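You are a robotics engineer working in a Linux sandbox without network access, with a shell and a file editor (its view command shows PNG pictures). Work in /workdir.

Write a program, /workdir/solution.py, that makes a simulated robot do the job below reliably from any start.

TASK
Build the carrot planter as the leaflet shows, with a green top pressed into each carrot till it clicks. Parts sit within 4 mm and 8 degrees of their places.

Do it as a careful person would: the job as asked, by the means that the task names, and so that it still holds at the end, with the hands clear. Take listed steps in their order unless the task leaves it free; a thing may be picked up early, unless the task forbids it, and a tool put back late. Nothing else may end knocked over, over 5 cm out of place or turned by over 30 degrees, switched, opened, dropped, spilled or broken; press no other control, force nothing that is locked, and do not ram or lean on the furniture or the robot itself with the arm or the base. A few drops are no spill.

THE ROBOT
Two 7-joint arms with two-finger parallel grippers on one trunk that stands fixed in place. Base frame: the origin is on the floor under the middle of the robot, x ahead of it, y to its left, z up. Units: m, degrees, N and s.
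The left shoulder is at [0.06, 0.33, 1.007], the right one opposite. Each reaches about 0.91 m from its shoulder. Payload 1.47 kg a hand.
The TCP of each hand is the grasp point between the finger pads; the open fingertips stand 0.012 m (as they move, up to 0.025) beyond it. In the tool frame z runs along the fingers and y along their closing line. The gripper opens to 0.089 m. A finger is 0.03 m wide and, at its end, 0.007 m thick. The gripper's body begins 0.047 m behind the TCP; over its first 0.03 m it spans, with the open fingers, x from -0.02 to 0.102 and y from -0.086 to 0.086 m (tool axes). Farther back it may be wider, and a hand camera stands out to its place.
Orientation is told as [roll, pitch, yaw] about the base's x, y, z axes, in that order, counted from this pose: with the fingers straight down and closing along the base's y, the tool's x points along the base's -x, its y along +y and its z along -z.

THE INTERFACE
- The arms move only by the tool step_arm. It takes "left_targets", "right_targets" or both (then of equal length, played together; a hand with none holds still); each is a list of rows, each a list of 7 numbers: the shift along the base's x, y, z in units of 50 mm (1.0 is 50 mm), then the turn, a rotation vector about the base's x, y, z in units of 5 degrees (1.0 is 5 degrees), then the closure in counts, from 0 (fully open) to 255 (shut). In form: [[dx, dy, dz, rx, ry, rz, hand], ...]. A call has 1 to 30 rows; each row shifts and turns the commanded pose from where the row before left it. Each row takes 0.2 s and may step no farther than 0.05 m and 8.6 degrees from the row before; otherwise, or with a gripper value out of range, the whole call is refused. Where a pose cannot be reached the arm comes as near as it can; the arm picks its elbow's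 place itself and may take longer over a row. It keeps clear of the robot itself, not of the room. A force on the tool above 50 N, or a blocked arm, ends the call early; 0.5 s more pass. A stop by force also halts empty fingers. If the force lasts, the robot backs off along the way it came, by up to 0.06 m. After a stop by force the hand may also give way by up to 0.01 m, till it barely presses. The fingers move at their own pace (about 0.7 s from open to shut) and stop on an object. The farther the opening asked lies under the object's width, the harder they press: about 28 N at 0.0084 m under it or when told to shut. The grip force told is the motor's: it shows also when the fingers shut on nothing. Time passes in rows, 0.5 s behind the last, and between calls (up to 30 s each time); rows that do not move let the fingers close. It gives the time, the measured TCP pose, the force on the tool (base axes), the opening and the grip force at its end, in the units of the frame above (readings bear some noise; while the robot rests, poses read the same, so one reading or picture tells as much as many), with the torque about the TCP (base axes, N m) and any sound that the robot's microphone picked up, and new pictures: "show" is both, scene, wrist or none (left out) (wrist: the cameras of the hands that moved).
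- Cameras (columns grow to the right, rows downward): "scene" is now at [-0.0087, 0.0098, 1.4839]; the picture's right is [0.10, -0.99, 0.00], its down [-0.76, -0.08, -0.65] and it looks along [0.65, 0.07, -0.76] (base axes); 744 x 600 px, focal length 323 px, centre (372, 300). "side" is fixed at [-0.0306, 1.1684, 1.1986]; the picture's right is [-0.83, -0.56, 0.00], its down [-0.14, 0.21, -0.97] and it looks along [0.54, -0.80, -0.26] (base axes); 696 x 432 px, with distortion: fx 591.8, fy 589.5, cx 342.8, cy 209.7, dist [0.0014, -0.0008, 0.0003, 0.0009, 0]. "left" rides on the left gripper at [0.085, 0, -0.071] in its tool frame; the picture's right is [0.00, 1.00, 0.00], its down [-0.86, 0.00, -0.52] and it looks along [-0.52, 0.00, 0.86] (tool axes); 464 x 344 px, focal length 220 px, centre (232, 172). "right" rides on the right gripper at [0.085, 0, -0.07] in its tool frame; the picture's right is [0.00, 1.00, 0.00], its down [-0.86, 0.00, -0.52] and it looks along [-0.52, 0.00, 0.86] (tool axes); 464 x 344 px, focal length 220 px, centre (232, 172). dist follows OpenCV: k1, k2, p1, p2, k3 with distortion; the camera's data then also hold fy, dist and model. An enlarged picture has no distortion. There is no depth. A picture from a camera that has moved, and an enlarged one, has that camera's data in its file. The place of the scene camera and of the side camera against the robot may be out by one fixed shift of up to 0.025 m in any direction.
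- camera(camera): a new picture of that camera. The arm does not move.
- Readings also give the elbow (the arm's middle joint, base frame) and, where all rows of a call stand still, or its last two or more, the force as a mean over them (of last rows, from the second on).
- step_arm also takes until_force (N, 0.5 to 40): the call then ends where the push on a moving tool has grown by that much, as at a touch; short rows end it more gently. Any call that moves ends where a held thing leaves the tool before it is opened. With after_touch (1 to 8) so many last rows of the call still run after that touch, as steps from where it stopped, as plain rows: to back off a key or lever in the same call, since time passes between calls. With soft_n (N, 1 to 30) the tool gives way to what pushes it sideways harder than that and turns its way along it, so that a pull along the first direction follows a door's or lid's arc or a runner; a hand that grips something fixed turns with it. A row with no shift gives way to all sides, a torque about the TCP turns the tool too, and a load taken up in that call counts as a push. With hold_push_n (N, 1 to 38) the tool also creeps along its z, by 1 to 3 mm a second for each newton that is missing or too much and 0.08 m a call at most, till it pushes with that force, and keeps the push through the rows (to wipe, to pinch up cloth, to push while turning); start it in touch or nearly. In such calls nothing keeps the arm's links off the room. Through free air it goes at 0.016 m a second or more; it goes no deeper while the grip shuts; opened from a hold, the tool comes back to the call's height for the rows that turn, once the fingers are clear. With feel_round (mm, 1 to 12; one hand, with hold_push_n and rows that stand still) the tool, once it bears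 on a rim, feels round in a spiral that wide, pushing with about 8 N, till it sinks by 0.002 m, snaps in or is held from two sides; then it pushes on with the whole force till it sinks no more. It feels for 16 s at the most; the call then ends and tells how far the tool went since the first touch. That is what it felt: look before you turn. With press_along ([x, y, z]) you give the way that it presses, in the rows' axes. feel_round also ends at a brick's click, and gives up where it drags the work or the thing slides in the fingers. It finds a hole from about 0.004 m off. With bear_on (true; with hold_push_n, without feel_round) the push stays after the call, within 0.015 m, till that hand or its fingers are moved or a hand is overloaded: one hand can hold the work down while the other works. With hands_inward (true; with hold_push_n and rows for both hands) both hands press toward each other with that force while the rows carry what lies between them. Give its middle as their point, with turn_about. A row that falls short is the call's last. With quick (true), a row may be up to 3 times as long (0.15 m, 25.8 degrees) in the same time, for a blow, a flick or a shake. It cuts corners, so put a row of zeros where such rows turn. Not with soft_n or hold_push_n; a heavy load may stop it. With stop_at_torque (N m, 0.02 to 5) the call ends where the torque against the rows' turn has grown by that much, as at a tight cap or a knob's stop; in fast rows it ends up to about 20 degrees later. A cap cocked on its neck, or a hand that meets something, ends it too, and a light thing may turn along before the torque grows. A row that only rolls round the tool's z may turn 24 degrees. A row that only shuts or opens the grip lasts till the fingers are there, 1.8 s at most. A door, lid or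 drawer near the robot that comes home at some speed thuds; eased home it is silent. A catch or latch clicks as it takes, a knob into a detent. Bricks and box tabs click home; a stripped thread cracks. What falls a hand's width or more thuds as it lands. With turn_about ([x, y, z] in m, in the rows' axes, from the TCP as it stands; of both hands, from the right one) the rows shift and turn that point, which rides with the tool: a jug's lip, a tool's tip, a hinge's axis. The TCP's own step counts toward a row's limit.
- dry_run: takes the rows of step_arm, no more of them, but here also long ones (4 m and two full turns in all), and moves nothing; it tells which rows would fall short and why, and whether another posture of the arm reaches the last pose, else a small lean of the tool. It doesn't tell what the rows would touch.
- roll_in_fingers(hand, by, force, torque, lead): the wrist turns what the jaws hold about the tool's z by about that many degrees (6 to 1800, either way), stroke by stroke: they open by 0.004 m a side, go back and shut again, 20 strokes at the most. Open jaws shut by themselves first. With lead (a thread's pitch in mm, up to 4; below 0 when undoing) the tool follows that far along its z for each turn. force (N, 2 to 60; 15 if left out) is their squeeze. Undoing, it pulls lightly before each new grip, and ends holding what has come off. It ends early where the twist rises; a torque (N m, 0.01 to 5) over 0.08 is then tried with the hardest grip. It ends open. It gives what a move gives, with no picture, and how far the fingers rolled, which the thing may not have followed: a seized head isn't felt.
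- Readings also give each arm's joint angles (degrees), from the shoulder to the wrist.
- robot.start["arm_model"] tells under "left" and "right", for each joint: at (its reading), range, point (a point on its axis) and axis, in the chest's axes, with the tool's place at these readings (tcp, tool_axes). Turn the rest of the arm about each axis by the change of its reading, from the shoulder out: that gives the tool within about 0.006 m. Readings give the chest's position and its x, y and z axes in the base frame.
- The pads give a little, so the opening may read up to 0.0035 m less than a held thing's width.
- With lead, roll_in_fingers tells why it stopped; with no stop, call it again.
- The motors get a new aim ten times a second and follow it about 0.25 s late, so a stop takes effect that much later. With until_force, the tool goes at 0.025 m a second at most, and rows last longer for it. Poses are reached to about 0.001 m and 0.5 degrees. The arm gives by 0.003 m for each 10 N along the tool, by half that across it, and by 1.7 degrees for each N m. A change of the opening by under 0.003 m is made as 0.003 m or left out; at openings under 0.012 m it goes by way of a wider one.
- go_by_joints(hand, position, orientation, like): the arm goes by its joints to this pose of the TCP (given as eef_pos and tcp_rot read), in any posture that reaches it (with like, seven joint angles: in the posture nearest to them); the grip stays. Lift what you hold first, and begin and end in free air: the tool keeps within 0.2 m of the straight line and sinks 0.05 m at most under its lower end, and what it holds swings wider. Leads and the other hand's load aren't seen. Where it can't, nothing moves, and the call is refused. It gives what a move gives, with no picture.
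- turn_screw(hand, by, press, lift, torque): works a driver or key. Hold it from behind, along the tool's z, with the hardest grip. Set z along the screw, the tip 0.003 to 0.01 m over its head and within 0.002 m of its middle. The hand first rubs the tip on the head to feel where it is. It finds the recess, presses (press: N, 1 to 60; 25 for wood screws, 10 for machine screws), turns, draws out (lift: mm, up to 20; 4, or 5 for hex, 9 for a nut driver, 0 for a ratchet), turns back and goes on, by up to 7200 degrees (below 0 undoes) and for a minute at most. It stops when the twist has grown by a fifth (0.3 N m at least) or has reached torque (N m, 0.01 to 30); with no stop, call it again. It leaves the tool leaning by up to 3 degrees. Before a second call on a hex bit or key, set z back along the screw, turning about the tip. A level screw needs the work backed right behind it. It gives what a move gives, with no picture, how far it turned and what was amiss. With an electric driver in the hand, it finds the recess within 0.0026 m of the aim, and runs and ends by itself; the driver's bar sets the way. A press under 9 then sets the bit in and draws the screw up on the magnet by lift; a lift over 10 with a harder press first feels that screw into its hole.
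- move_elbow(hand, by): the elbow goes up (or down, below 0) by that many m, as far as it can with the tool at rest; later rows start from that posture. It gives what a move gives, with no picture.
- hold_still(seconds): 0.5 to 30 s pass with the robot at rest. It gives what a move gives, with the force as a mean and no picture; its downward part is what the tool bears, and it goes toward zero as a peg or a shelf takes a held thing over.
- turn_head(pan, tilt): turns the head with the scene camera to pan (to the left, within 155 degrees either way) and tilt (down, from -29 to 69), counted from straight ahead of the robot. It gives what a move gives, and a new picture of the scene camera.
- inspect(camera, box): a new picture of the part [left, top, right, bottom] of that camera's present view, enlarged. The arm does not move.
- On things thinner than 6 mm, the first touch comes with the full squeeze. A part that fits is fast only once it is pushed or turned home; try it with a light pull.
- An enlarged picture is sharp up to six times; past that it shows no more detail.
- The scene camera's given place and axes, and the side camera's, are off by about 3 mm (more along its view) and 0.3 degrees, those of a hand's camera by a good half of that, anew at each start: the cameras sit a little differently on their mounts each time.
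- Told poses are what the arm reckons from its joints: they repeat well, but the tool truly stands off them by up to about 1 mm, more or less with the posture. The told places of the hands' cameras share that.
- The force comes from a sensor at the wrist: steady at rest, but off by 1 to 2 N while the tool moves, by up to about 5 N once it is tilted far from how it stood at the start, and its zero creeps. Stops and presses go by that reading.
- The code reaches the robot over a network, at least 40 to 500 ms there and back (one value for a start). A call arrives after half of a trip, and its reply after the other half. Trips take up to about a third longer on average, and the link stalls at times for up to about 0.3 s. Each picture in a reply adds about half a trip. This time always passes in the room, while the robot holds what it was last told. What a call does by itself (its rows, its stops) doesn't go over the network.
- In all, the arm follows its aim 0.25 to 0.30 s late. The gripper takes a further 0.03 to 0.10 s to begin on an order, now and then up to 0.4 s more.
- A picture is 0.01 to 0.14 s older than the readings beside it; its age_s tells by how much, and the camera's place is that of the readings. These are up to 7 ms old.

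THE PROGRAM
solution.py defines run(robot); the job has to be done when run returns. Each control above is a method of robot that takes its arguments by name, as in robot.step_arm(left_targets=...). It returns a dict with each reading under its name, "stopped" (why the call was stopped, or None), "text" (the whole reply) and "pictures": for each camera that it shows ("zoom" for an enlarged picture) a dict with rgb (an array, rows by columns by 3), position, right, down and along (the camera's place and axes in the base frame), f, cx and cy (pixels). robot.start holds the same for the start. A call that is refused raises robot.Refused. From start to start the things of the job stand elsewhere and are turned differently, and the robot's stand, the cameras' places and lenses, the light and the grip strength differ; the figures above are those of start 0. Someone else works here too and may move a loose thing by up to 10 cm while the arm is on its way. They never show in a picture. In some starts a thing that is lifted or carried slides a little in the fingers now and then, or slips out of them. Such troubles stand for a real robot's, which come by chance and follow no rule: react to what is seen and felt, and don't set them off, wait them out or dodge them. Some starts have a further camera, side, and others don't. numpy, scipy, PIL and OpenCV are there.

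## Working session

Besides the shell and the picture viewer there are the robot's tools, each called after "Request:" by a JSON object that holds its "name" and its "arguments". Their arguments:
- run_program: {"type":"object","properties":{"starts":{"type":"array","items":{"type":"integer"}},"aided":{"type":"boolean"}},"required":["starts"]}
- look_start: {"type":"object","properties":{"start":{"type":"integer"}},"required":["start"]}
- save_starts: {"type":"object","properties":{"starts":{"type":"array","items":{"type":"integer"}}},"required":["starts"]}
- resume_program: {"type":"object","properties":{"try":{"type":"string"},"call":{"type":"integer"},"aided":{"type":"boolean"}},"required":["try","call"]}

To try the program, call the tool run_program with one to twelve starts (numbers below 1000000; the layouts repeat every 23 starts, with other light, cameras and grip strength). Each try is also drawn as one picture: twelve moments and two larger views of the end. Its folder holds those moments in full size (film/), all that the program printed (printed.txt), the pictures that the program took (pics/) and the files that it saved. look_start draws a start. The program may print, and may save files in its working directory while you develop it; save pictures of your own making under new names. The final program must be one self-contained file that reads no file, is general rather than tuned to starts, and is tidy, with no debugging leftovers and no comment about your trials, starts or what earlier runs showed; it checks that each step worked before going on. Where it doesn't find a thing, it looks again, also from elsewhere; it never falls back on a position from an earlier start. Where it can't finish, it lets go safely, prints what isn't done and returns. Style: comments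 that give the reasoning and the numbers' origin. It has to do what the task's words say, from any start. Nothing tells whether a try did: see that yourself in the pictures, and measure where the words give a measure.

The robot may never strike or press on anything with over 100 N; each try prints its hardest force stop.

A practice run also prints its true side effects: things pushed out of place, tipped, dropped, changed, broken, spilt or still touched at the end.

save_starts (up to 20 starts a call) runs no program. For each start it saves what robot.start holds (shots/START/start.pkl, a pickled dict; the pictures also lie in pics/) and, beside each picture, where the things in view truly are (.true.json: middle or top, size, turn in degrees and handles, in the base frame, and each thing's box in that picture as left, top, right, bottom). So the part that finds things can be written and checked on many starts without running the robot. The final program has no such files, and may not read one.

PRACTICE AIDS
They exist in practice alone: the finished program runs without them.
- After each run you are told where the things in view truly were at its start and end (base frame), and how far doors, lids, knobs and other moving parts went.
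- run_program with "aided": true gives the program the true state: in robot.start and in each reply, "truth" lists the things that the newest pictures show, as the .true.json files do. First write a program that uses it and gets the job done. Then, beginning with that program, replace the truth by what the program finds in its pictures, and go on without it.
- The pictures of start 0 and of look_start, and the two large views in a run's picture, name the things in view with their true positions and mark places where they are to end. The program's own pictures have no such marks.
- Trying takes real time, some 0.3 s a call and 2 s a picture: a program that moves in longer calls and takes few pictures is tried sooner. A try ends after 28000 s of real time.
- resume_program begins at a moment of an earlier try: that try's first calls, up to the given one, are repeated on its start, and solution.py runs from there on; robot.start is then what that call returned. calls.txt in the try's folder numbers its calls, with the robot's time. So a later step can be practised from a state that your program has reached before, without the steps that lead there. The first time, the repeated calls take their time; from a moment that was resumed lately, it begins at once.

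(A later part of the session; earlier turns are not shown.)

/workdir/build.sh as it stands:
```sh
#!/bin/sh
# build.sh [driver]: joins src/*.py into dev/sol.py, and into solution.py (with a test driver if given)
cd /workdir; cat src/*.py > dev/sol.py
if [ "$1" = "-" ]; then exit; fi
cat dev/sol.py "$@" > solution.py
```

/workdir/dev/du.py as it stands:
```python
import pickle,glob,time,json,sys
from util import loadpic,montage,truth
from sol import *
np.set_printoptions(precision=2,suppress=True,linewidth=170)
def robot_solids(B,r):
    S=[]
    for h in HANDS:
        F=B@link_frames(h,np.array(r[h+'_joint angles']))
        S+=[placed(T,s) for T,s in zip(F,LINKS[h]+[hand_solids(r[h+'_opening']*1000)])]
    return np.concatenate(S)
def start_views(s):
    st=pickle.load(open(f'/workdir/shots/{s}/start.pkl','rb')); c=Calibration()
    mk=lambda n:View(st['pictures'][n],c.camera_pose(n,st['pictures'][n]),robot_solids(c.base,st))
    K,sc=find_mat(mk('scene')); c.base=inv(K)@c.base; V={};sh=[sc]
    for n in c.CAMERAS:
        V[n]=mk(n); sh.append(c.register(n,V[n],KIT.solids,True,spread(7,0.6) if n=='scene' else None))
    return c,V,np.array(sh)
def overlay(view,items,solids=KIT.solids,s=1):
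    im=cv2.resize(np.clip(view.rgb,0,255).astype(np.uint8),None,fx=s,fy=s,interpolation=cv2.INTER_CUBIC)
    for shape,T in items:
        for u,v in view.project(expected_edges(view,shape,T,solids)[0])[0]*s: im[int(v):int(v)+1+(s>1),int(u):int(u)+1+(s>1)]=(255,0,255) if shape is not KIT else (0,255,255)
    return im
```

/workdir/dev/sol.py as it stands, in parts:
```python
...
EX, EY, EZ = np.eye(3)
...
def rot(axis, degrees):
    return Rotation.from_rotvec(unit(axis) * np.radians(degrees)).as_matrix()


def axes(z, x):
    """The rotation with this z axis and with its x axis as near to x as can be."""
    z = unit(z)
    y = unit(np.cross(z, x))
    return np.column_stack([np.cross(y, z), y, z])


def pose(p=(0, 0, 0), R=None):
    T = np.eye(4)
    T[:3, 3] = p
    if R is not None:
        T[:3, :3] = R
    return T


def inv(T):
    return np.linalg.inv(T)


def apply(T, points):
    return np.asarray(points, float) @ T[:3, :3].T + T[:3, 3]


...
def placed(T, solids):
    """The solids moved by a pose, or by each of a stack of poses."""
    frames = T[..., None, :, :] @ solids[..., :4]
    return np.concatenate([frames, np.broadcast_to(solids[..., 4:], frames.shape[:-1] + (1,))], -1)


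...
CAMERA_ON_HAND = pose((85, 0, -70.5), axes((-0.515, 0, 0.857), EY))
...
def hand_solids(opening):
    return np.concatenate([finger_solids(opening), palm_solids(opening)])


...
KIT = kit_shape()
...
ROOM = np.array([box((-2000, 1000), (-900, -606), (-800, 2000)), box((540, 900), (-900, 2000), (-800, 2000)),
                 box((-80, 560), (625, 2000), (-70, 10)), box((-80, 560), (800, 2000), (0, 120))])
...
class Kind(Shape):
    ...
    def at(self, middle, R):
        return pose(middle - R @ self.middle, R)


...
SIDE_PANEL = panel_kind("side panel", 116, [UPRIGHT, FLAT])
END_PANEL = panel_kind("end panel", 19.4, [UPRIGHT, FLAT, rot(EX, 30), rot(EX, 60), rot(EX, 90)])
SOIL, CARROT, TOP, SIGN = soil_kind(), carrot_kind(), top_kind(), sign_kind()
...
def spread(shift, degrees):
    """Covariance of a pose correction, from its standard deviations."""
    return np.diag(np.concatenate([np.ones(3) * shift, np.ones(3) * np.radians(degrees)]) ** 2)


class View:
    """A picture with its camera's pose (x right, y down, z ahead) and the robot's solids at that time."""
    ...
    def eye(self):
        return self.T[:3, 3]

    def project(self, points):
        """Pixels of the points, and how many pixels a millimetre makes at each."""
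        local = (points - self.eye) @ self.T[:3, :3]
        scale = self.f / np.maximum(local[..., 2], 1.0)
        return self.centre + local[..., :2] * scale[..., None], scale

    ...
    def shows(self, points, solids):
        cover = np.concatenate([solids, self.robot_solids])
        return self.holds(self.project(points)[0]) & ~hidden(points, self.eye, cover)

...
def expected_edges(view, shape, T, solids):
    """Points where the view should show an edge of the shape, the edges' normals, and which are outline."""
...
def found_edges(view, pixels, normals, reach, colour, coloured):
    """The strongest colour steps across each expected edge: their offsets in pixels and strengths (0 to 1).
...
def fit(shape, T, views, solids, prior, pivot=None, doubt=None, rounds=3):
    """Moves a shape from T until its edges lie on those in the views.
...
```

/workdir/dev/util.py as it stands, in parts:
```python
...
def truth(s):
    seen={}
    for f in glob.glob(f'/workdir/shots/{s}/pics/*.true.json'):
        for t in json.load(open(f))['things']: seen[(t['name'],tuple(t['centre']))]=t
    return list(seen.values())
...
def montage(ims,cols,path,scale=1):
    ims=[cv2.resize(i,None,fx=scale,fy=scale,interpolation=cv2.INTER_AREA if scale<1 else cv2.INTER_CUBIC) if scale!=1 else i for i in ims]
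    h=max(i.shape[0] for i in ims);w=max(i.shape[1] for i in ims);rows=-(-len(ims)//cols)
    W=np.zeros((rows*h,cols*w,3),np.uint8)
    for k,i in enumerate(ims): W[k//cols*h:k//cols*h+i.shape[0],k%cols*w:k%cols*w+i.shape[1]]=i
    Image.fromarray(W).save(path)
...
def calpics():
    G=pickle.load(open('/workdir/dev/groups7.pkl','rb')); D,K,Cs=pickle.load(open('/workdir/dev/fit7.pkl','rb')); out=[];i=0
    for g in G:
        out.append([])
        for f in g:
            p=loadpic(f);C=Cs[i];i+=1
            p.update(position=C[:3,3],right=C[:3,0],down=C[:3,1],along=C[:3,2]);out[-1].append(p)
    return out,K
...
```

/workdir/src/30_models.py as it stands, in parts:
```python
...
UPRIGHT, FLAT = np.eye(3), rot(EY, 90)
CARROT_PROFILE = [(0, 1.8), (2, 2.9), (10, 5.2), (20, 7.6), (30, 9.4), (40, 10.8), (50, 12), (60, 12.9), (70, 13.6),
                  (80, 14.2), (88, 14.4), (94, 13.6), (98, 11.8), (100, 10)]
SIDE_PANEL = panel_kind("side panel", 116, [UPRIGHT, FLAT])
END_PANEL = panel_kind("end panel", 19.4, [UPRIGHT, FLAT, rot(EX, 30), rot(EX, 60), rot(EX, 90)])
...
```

View /workdir/pics/m1.png

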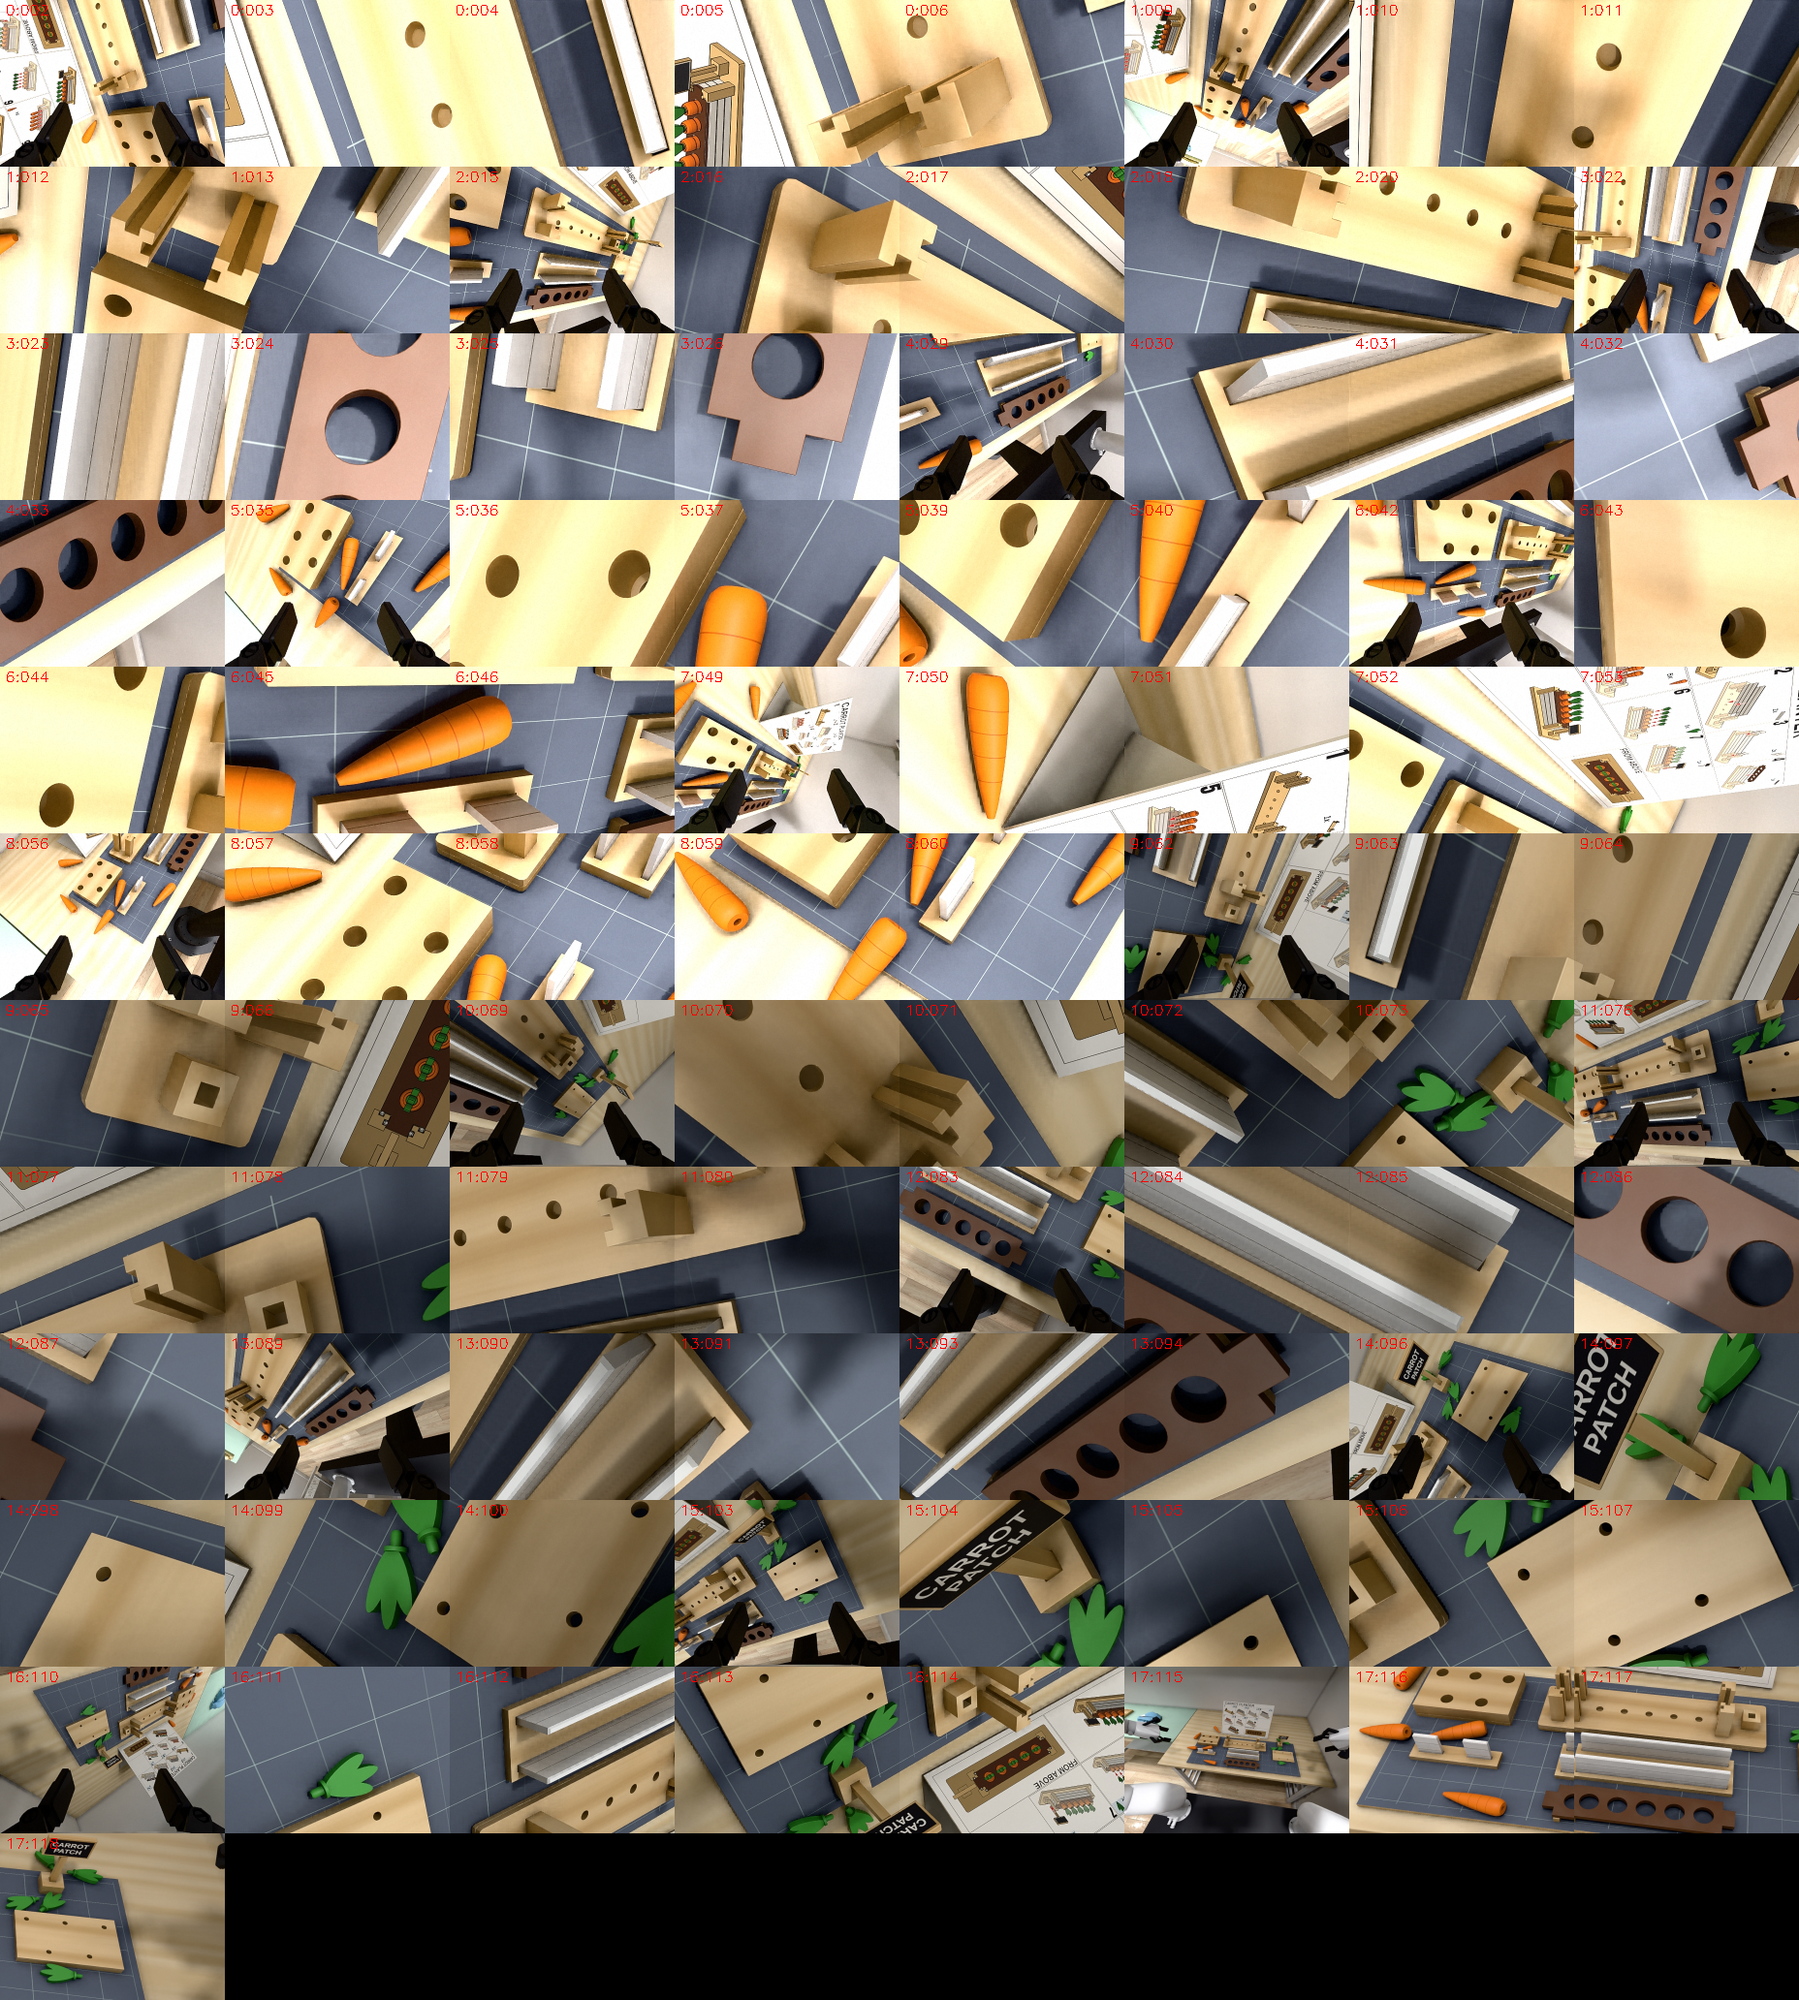

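```bash
cd /workdir/dev && cat >> du.py <<'E'
def cal_views():
    from util import calpics
    G,K=calpics(); K=K.copy(); K[:3,3]*=1000; V={}
    names=pickle.load(open('/workdir/dev/groups7.pkl','rb'))
    for g,ns in zip(G,names):
        for p,n in zip(g,ns):
            T=inv(K)@pose(1000*p['position'],axes(p['along'],p['right']))
            i=int(n.split('/')[-1][:3])
            V[i]=View(p,T,placed(T@inv(CAMERA_ON_HAND),hand_solids(88.8)) if i<115 else ROOM[:0])
    return V,inv(K)
E
cat > c2.py <<'E'
from du import *
import sol
V,B=cal_views()
th=truth(7)
for t in th:
    if t['name'] in('wooden carrot','carrot top'): print(t['name'],apply(B,np.array(t['centre'])*1000),t['yaw'],t['tilt'],t['size'])
views=[V[i] for i in (37,39,40,45,46,50,57,58,59,60,116)]
rows=[];ims=[]
for t in th:
    if t['name']!='wooden carrot': continue
    c=apply(B,np.array(t['centre'])*1000)
    best=max((fit(CARROT,CARROT.at(c,rot(EZ,y)@rot(EY,85)),views,KIT.solids,spread(10,20),doubt=spread(2,6)) for y in range(0,360,20)),key=lambda r:r[2])
    T,cov,sh=fit(CARROT,best[0],views,KIT.solids,spread(3,3),doubt=spread(.5,1))
    print(apply(T,CARROT.middle)-c,T[:3,2],sh,np.sqrt(np.diag(cov))*[1,1,1,57,57,57])
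    for v in views:
        pts,nr,ol=expected_edges(v,CARROT,T,KIT.solids)
        if len(pts)<6: continue
        px,sc=v.project(pts)
        off,st=found_edges(v,px,nr,7,orange,1.0*ol)
        loc=apply(inv(T),pts)
        rows+=[(l[2],np.hypot(l[0],l[1]),o/s,q) for l,o,s,w,q in zip(loc,off[:,0],sc,st[:,0],ol) if w>0.4]
        if v in (V[37],V[40],V[45],V[46],V[59],V[39]): ims.append(overlay(v,[(CARROT,T)]))
rows=np.array(rows)
for a,b in zip([-1,.1,1,2,5,10,15,20,30,40,50,60,70,75,80,85,90,94,97,99.9],[.1,1,2,5,10,15,20,30,40,50,60,70,75,80,85,90,94,97,99.9,101]):
    m=(rows[:,0]>=a)&(rows[:,0]<b)&(rows[:,3]>0)
    if m.any(): print(a,b,m.sum(),np.median(rows[m,:3],0))
for r in (3.8,10):
    m=(rows[:,3]==0)&(np.abs(rows[:,1]-r)<2); print(r,m.sum(),np.median(rows[m,2]))
montage(ims,4,'/workdir/pics/m1.png')
E
python c2.py
```

```text
wooden carrot [ 64.62 433.82   4.  ] 67.0 85 [0.029, 0.029, 0.1]
wooden carrot [-85.68 304.17  12.  ] 18.0 85 [0.029, 0.029, 0.1]
wooden carrot [174.27 283.57   4.  ] -51.0 85 [0.029, 0.029, 0.1]
wooden carrot [-218.84  233.48   12.  ] -12.0 85 [0.029, 0.029, 0.1]
wooden carrot [-97.4 425.2   9. ] -10.0 74 [0.029, 0.029, 0.1]
carrot top [  -3.94 -242.02    6.  ] -154.0 93 [0.032, 0.014, 0.06]
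carrot top [   1.96 -288.03    6.  ] 51.0 93 [0.032, 0.014, 0.06]
carrot top [ 121.94 -293.31   -2.  ] 105.0 93 [0.032, 0.014, 0.06]
carrot top [  80.81 -351.21    6.  ] -4.0 93 [0.032, 0.014, 0.06]
carrot top [-147.05 -291.69    6.  ] 180.0 93 [0.032, 0.014, 0.06]
[0. 0. 0.] [1.   0.   0.09] 0.0 [3.   3.   3.   2.98 2.98 2.98]
[-0.  0.  0.] [1.   0.   0.09] 0.0 [3.   3.   3.   2.98 2.98 2.98]
[0. 0. 0.] [1.   0.   0.09] 0.0 [3.   3.   3.   2.98 2.98 2.98]
[0. 0. 0.] [1.   0.   0.09] 0.0 [3.   3.   3.   2.98 2.98 2.98]
[-0.  0.  0.] [1.   0.   0.09] 0.0 [3.   3.   3.   2.98 2.98 2.98]Traceback (most recent call last):
  File "/workdir/dev/c2.py", line 25, in <module>
    m=(rows[:,0]>=a)&(rows[:,0]<b)&(rows[:,3]>0)
       ~~~~^^^^^
IndexError: too many indices for array: array is 1-dimensional, but 2 were indexed
```

View /workdir/pics/m1.png

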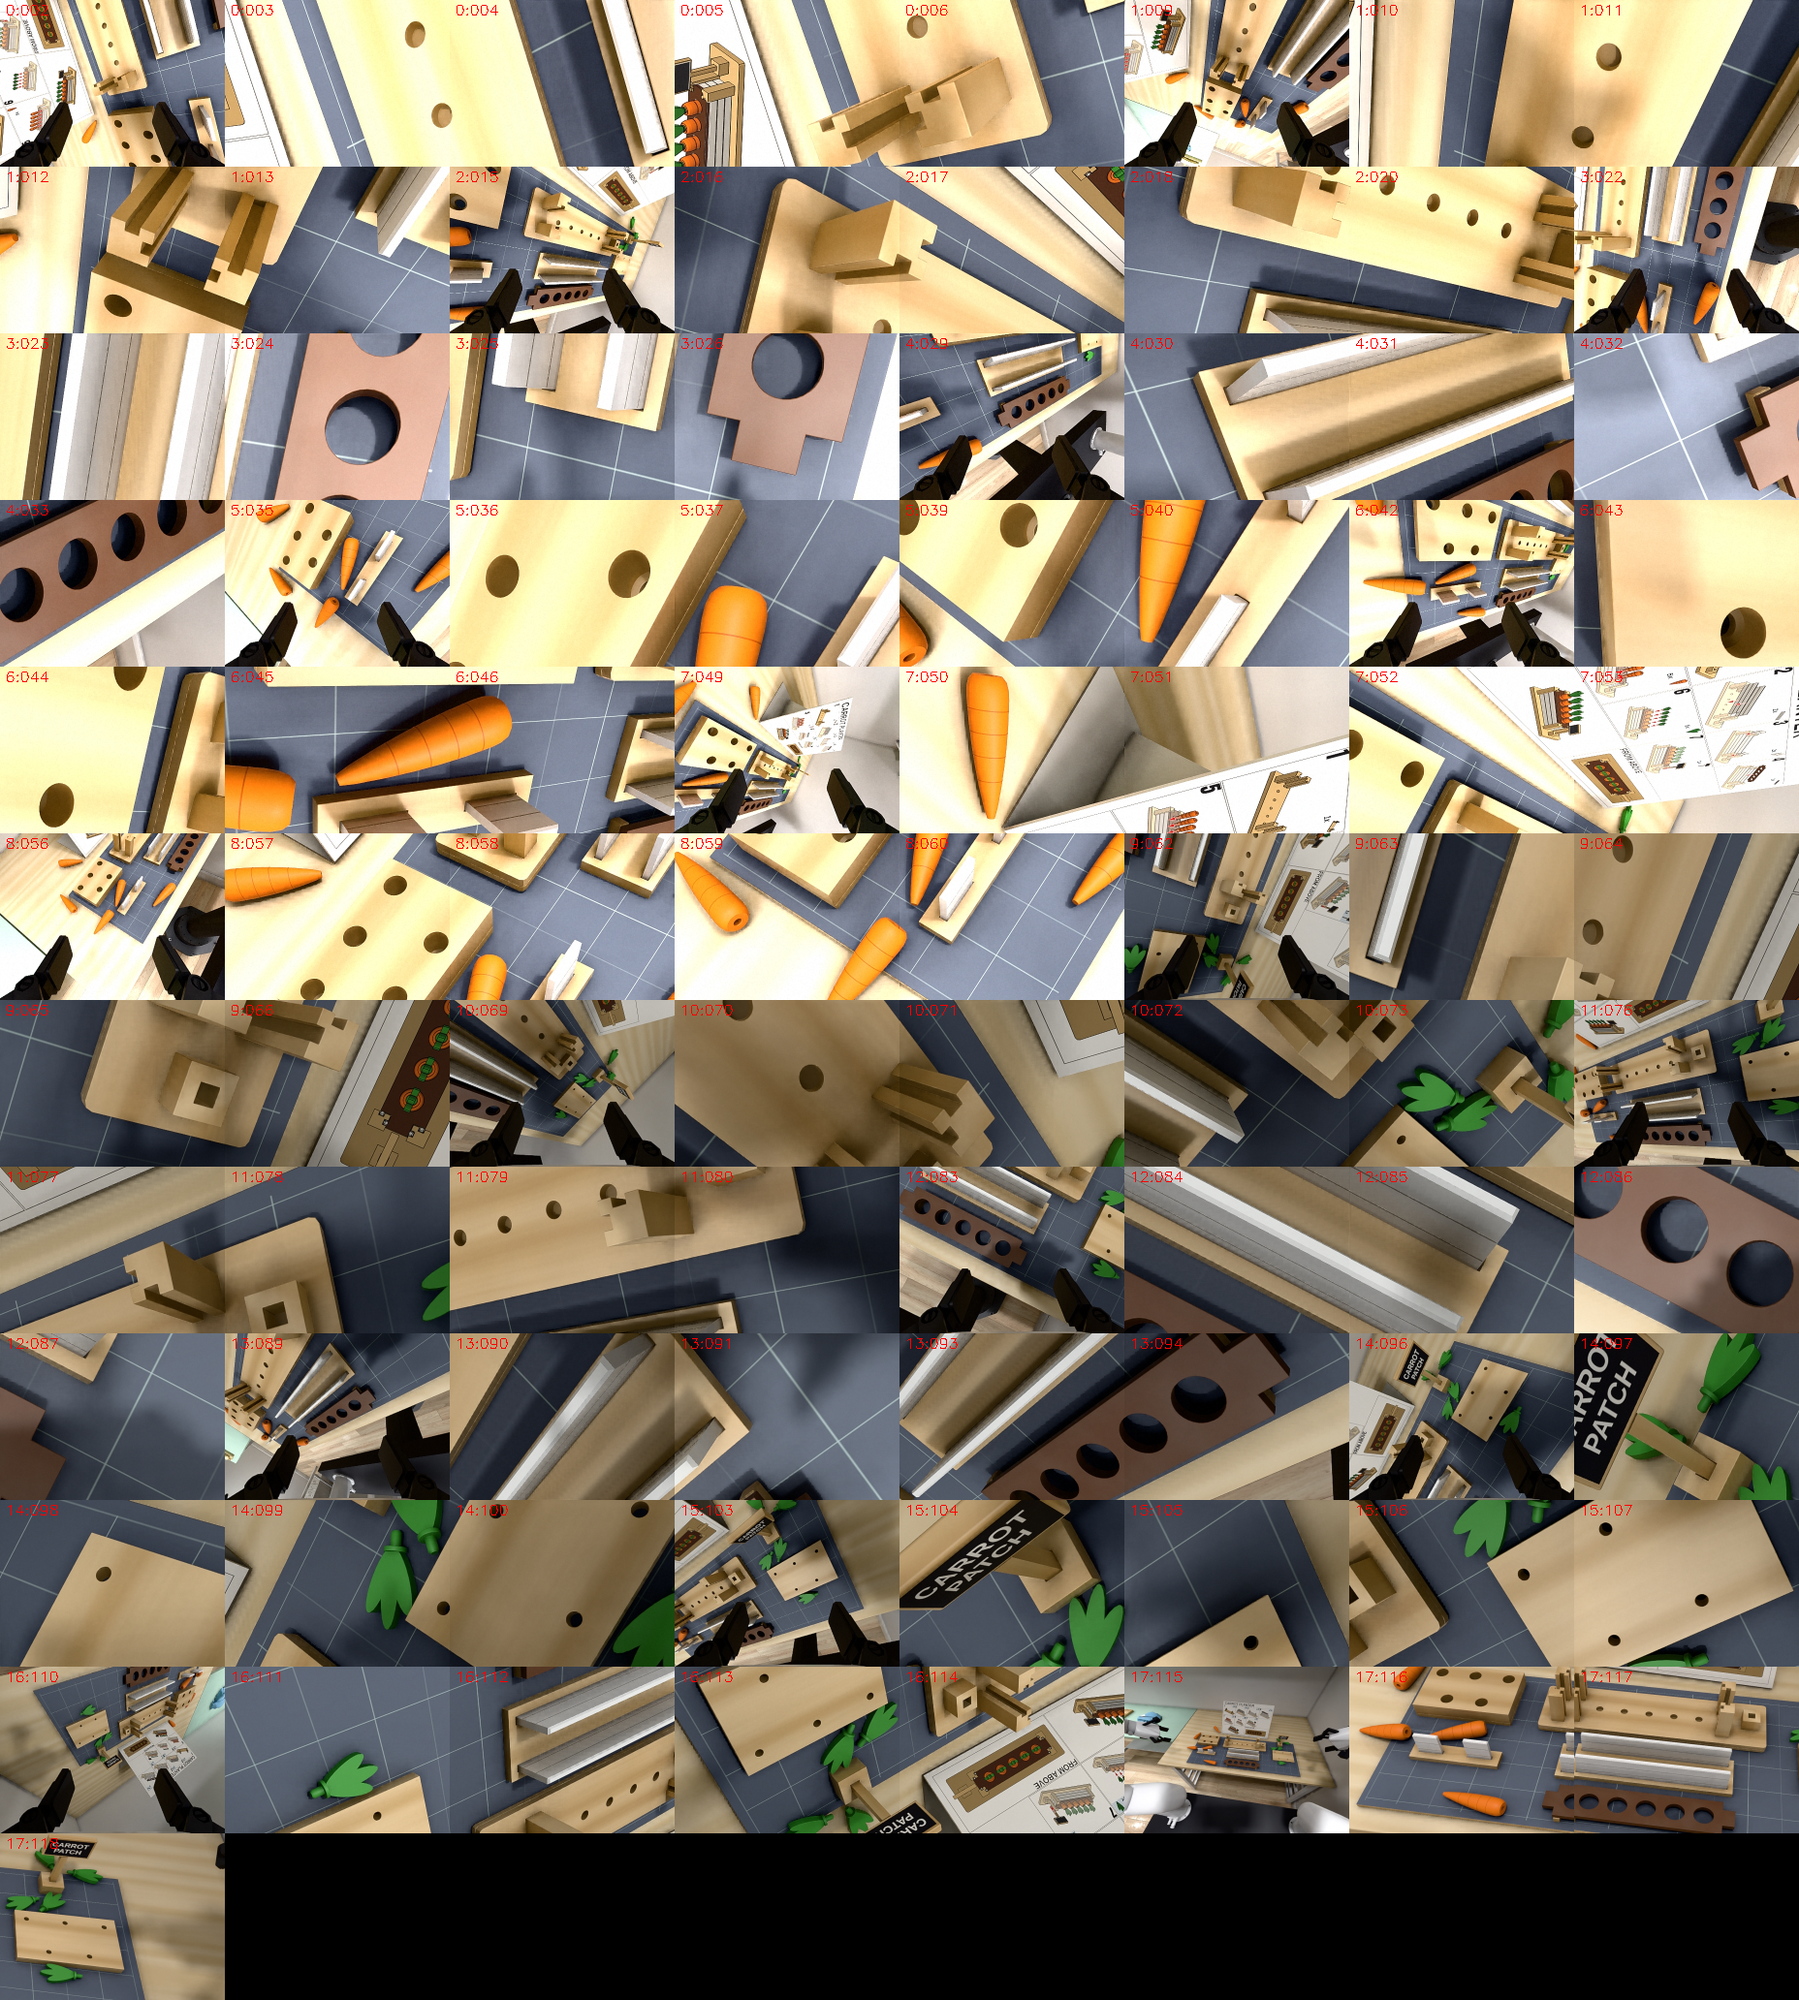

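```bash
cd /workdir/dev && python -c "
from util import *
G,K=calpics();print(K,G[5][0]['position'])" && sed -i 's/T=inv(K)@pose(1000\*p/T=pose(1000*p/' du.py && python c2.py | tail -28
```

```text
[[ 1.     -0.0023  0.      0.6274]
 [ 0.0023  1.      0.      0.027 ]
 [ 0.      0.      1.      0.748 ]
 [ 0.      0.      0.      1.    ]] [-0.1502  0.2997  0.2203]
carrot top [-147.05 -291.69    6.  ] 180.0 93 [0.032, 0.014, 0.06]
[-0.03  0.88  0.77] [-0.98  0.2   0.08] 0.9462025316455697 [0.16 0.08 0.26 2.51 0.62 0.25]
[-0.52  0.61  0.7 ] [ 0.33 -0.94  0.08] 0.8413461538461539 [0.04 0.07 0.07 0.72 1.98 0.18]
[-0.47  1.37  1.72] [0.73 0.67 0.09] 0.945054945054945 [0.31 0.34 0.49 2.03 1.73 0.8 ]
[-0.65  0.62  0.13] [-0.18 -0.98  0.07] 0.8831168831168831 [0.13 0.19 0.27 0.69 2.72 0.29]
[-0.67  0.14  0.48] [-0.13 -0.95  0.28] 0.8660130718954249 [0.11 0.1  0.19 0.45 2.51 0.75]
-1 0.1 17 [0.   1.79 0.3 ]
0.1 1 5 [0.6  2.13 0.68]
1 2 12 [1.25 2.49 0.84]
2 5 34 [3.5  3.33 0.59]
5 10 49 [7.91 4.6  0.54]
10 15 55 [12.41  5.78  0.28]
15 20 59 [17.44  6.98  0.04]
20 30 127 [25.08  8.51 -0.05]
30 40 134 [35.22 10.13 -0.06]
40 50 130 [44.83 11.38  0.02]
50 60 125 [54.88 12.44  0.1 ]
60 70 123 [65.   13.25  0.18]
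70 75 69 [72.52 13.75  0.18]
75 80 71 [77.63 14.06  0.11]
80 85 67 [82.39 14.26  0.13]
85 90 82 [87.82 14.35  0.13]
90 94 54 [91.94 13.87  0.27]
94 97 50 [95.22 13.05  0.26]
97 99.9 62 [98.   11.75  0.15]
99.9 101 129 [100.     9.96   0.07]
3.8 98 -0.0205662746828177
10 83 -0.14606557189031671
```

```bash
cd /workdir && python - <<'E'
import re
s=open('src/30_models.py').read()
a=s.index('CARROT_PROFILE = ['); b=s.index('SIDE_PANEL = ')
s=s[:a]+'''CARROT_PROFILE = [(0, 2.3), (1.2, 3.2), (8, 5), (17, 6.95), (25, 8.45), (35, 10.05), (45, 11.4), (55, 12.55),
                  (65, 13.4), (75, 14.05), (83, 14.4), (88, 14.5), (92, 14.1), (95, 13.35), (98, 11.9), (100, 9.9)]
'''+s[b:]
open('src/30_models.py','w').write(s)
E
./build.sh - && cd dev && python c2.py | tail -27
```

```text
[-0.09  0.91  0.79] [-0.98  0.2   0.08] 0.9369085173501577 [0.16 0.07 0.24 2.49 0.59 0.24]
[-0.53  0.61  0.72] [ 0.33 -0.94  0.08] 0.9090909090909091 [0.04 0.07 0.07 0.7  1.95 0.17]
[-0.13  1.05  1.24] [0.74 0.67 0.08] 0.9854014598540146 [0.29 0.31 0.45 2.1  1.81 0.74]
[-0.7   0.49  0.19] [-0.18 -0.98  0.07] 0.9358974358974359 [0.12 0.17 0.24 0.58 2.56 0.27]
[-0.71  0.14  0.52] [-0.13 -0.95  0.28] 0.8976897689768977 [0.1  0.09 0.17 0.41 2.34 0.71]
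-1 0.1 19 [0.   2.29 0.19]
0.1 1 9 [0.45 2.64 0.28]
1 2 11 [1.2  3.19 0.18]
2 5 30 [3.38 3.78 0.14]
5 10 52 [7.47 4.86 0.18]
10 15 59 [12.61  6.    0.09]
15 20 56 [17.57  7.06 -0.01]
20 30 128 [25.18  8.48  0.03]
30 40 132 [35.14 10.07  0.03]
40 50 136 [44.97 11.39  0.06]
50 60 127 [55.18 12.57  0.05]
60 70 118 [65.   13.4   0.07]
70 75 67 [72.4  13.88  0.05]
75 80 70 [77.42 14.16  0.03]
80 85 76 [82.54 14.37  0.02]
85 90 74 [87.9  14.46  0.01]
90 94 58 [92.02 14.05  0.1 ]
94 97 51 [95.33 13.19  0.14]
97 99.9 64 [98.   11.85  0.07]
99.9 101 124 [100.     9.86   0.09]
3.8 98 -0.05841251147155753
10 83 -0.17886708153582845
```

View /workdir/pics/m1.png

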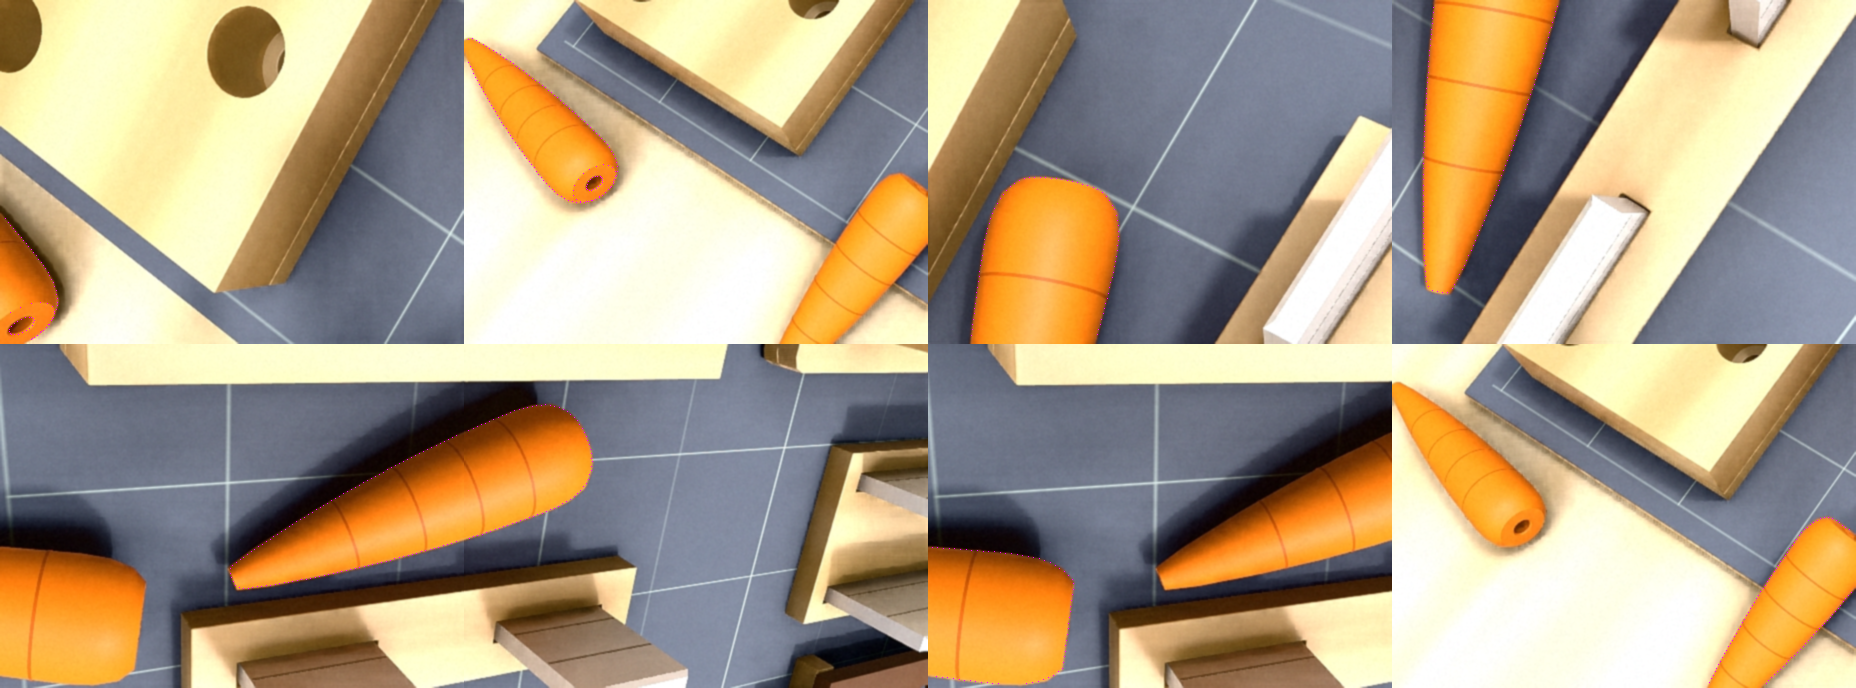

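```bash
cd /workdir/dev && cat > c3.py <<'E'
from du import *
V,B=cal_views()
th=truth(7)
Z={i:v for i,v in V.items() if v.f>400}
ims=[]
def resid(kind,T,views,solids):
    rows=[]
    for v in views:
        pts,nr,ol=expected_edges(v,kind,T,solids)
        if len(pts)<6: continue
        px,sc=v.project(pts)
        off,st=found_edges(v,px,nr,7,kind.colour,(kind is TOP)*1.0*ol)
        rows+=[(*l,o/s,q) for l,o,s,w,q in zip(apply(inv(T),pts),off[:,0],sc,st[:,0],ol) if w>0.4 and s>2]
    return np.array(rows)
R=[]
for t in th:
    c=apply(B,np.array(t['centre'])*1000)
    kind={'carrot top':TOP,'long side panel':SIDE_PANEL,'short end panel':END_PANEL,'soil board':SOIL,'garden sign':SIGN}.get(t['name'])
    if kind is None: continue
    views=[v for v in Z.values() if v.shows(c+np.array([[0,0,0],[0,1,0],[0,-1,0]])*kind.radius*.7,ROOM[:0]).any()]
    t0=time.time()
    if kind is TOP: T=max((fit(TOP,TOP.at(c,rot(EZ,y)@rot(EY,93)),views[:3],KIT.solids,spread(10,20),doubt=spread(2,6)) for y in range(0,360,20)),key=lambda r:r[2])[0]
    else: T=kind.at(c,np.eye(3))
    t0=time.time()
    T,cov,sh=fit(kind,T,views,KIT.solids,spread(3,3),doubt=spread(.7,1))
    print(kind.name,len(views),apply(T,kind.middle),apply(T,kind.middle)-c,T[:3,2],T[:3,0],round(sh,2),np.sqrt(np.diag(cov))*[1,1,1,57,57,57],round(time.time()-t0,2))
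    r=resid(kind,T,views,KIT.solids)
    if kind is TOP: R.append(r)
    if kind in (SIDE_PANEL,END_PANEL):
        for n,m in (('top',(r[:,2]>53.9)),('rim',(np.abs(r[:,2]-52.5)<.01)&(r[:,4]>0)),('rim mark',(np.abs(r[:,2]-52.5)<.01)&(r[:,4]==0)),('end',(r[:,2]<50)&(r[:,4]>0))): print('   ',n,m.sum(),np.percentile(r[m,3],[25,50,75]) if m.any() else '')
    views.sort(key=lambda v:-len(expected_edges(v,kind,T,KIT.solids)[0])*v.project(c)[1])
    ims+=[overlay(v,[(kind,T)]) for v in views[:{TOP:1,SIGN:3,END_PANEL:1,SIDE_PANEL:1,SOIL:0}[kind]]]
r=np.vstack([x for x in R if len(x)])
for a in range(0,60,4):
    for lo,hi in ((0,6),(6,12),(12,20)):
        m=(r[:,2]>=a-.01)&(r[:,2]<a+4.01)&(np.abs(r[:,1])>=lo)&(np.abs(r[:,1])<hi)
        if m.sum()>3: print(a,lo,m.sum(),np.percentile(r[m,3],[25,50,75]),end=' | ')
    print()
montage(ims,4,'/workdir/pics/m1.png')
E
python c3.py
```

```text
side panel 12 [-92.04  -0.1   27.36] [-0.66 -0.28  0.36] [-0.  0.  1.] [ 1. -0.  0.] 0.81 [0.08 0.08 0.07 0.05 0.19 0.02] 0.11
    top 105 [0.17 0.19 0.21]
    rim 285 [-0.14 -0.05  0.7 ]
    rim mark 83 [-0.39 -0.32  0.13]
    end 86 [0.13 0.22 0.84]
end panel 5 [-130.13  250.37   27.15] [-0.32  0.1   0.15] [0. 0. 1.] [ 1.  0. -0.] 0.98 [0.11 0.12 0.15 0.44 0.28 0.2 ] 0.03
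    top 2 [0.17 0.17 0.18]
    rim 88 [0.01 0.03 0.31]
    rim mark 25 [-0.28 -0.21  0.08]
    end 96 [0.   0.05 0.12]
side panel 10 [-138.15    0.     27.32] [-0.77 -0.29  0.32] [-0. -0.  1.] [ 1. -0.  0.] 0.77 [0.1  0.12 0.09 0.07 0.22 0.03] 0.08
    top 2 [0.01 0.02 0.03]
    rim 398 [-0.03  0.    0.11]
    rim mark 73 [-0.3  -0.22  0.6 ]
    end 93 [0.05 0.14 0.26]
end panel 4 [-130.16  330.48   27.33] [-0.54  0.21  0.33] [-0.  0.  1.] [1. 0. 0.] 0.97 [0.12 0.11 0.25 0.43 0.32 0.27] 0.02
    top 0 
    rim 83 [0.04 0.18 2.19]
    rim mark 15 [-0.33 -0.29 -0.22]
    end 67 [-0.    0.07  0.17]
soil board 8 [-202.34   -0.01   16.08] [-0.96 -0.45  0.08] [-0. -0.  1.] [1. 0. 0.] 1.0 [0.02 0.03 0.04 0.03 0.12 0.02] 0.12
sign 7 [  44.93 -290.42   64.1 ] [-0.02 -0.28  1.1 ] [-0. -0.  1.] [1. 0. 0.] 0.85 [0.05 0.04 0.09 0.07 0.1  0.12] 0.07
top 7 [  -4.11 -242.36    6.09] [-0.17 -0.34  0.09] [-0.43  0.9  -0.06] [ 0.06 -0.04 -1.  ] 0.88 [0.07 0.07 0.1  0.41 0.56 0.19] 0.06
top 6 [   2.25 -288.25    6.21] [ 0.29 -0.22  0.21] [ 0.77 -0.63 -0.06] [-0.02  0.08 -1.  ] 0.86 [0.08 0.06 0.1  0.49 0.46 0.17] 0.06
top 6 [ 122.01 -293.6    -1.9 ] [ 0.06 -0.29  0.1 ] [ 0.96  0.26 -0.07] [-0.08  0.03 -1.  ] 0.7 [0.2  0.08 0.18 0.82 0.61 0.32] 0.04
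top 4 [  80.52 -352.18    6.37] [-0.29 -0.96  0.37] [-0.08 -1.   -0.06] [-0.09  0.07 -0.99] 0.9 [0.23 0.14 0.24 0.45 0.46 0.41] 0.03
top 4 [-147.59 -291.56    6.42] [-0.53  0.12  0.42] [ 0.01  1.   -0.05] [ 0.01 -0.05 -1.  ] 0.66 [0.08 0.1  0.16 0.55 1.15 0.23] 0.04
0 0 118 [-0.33 -0.15  0.14] | 
4 0 37 [-0.39 -0.2  -0.06] | 
8 0 43 [-0.09  0.03  0.12] | 8 6 47 [-0.07  0.04  0.14] | 
12 0 4 [-0.66 -0.34 -0.25] | 12 6 29 [-0.18 -0.11  0.32] | 
16 6 82 [-0.13 -0.07  0.21] | 
20 6 79 [-0.09  0.    0.23] | 
24 6 51 [-0.05  0.01  0.08] | 24 12 20 [-0.08  0.01  0.25] | 
28 12 73 [-0.21 -0.11  0.14] | 
32 12 72 [-0.08 -0.01  0.06] | 
36 12 70 [-0.15 -0.09  0.05] | 
40 6 7 [-0.06  0.03  0.05] | 40 12 61 [-0.15 -0.08  0.04] | 
44 0 26 [0.16 0.26 0.38] | 44 6 41 [-0.06 -0.    0.08] | 44 12 60 [-0.25 -0.13  0.02] | 
48 0 51 [0.05 0.12 0.19] | 48 6 42 [-0.3  -0.09  0.02] | 48 12 111 [-0.24 -0.08  0.07] | 
52 0 71 [0.09 0.21 0.31] | 
56 0 115 [-0.36 -0.04  0.15] | 
```

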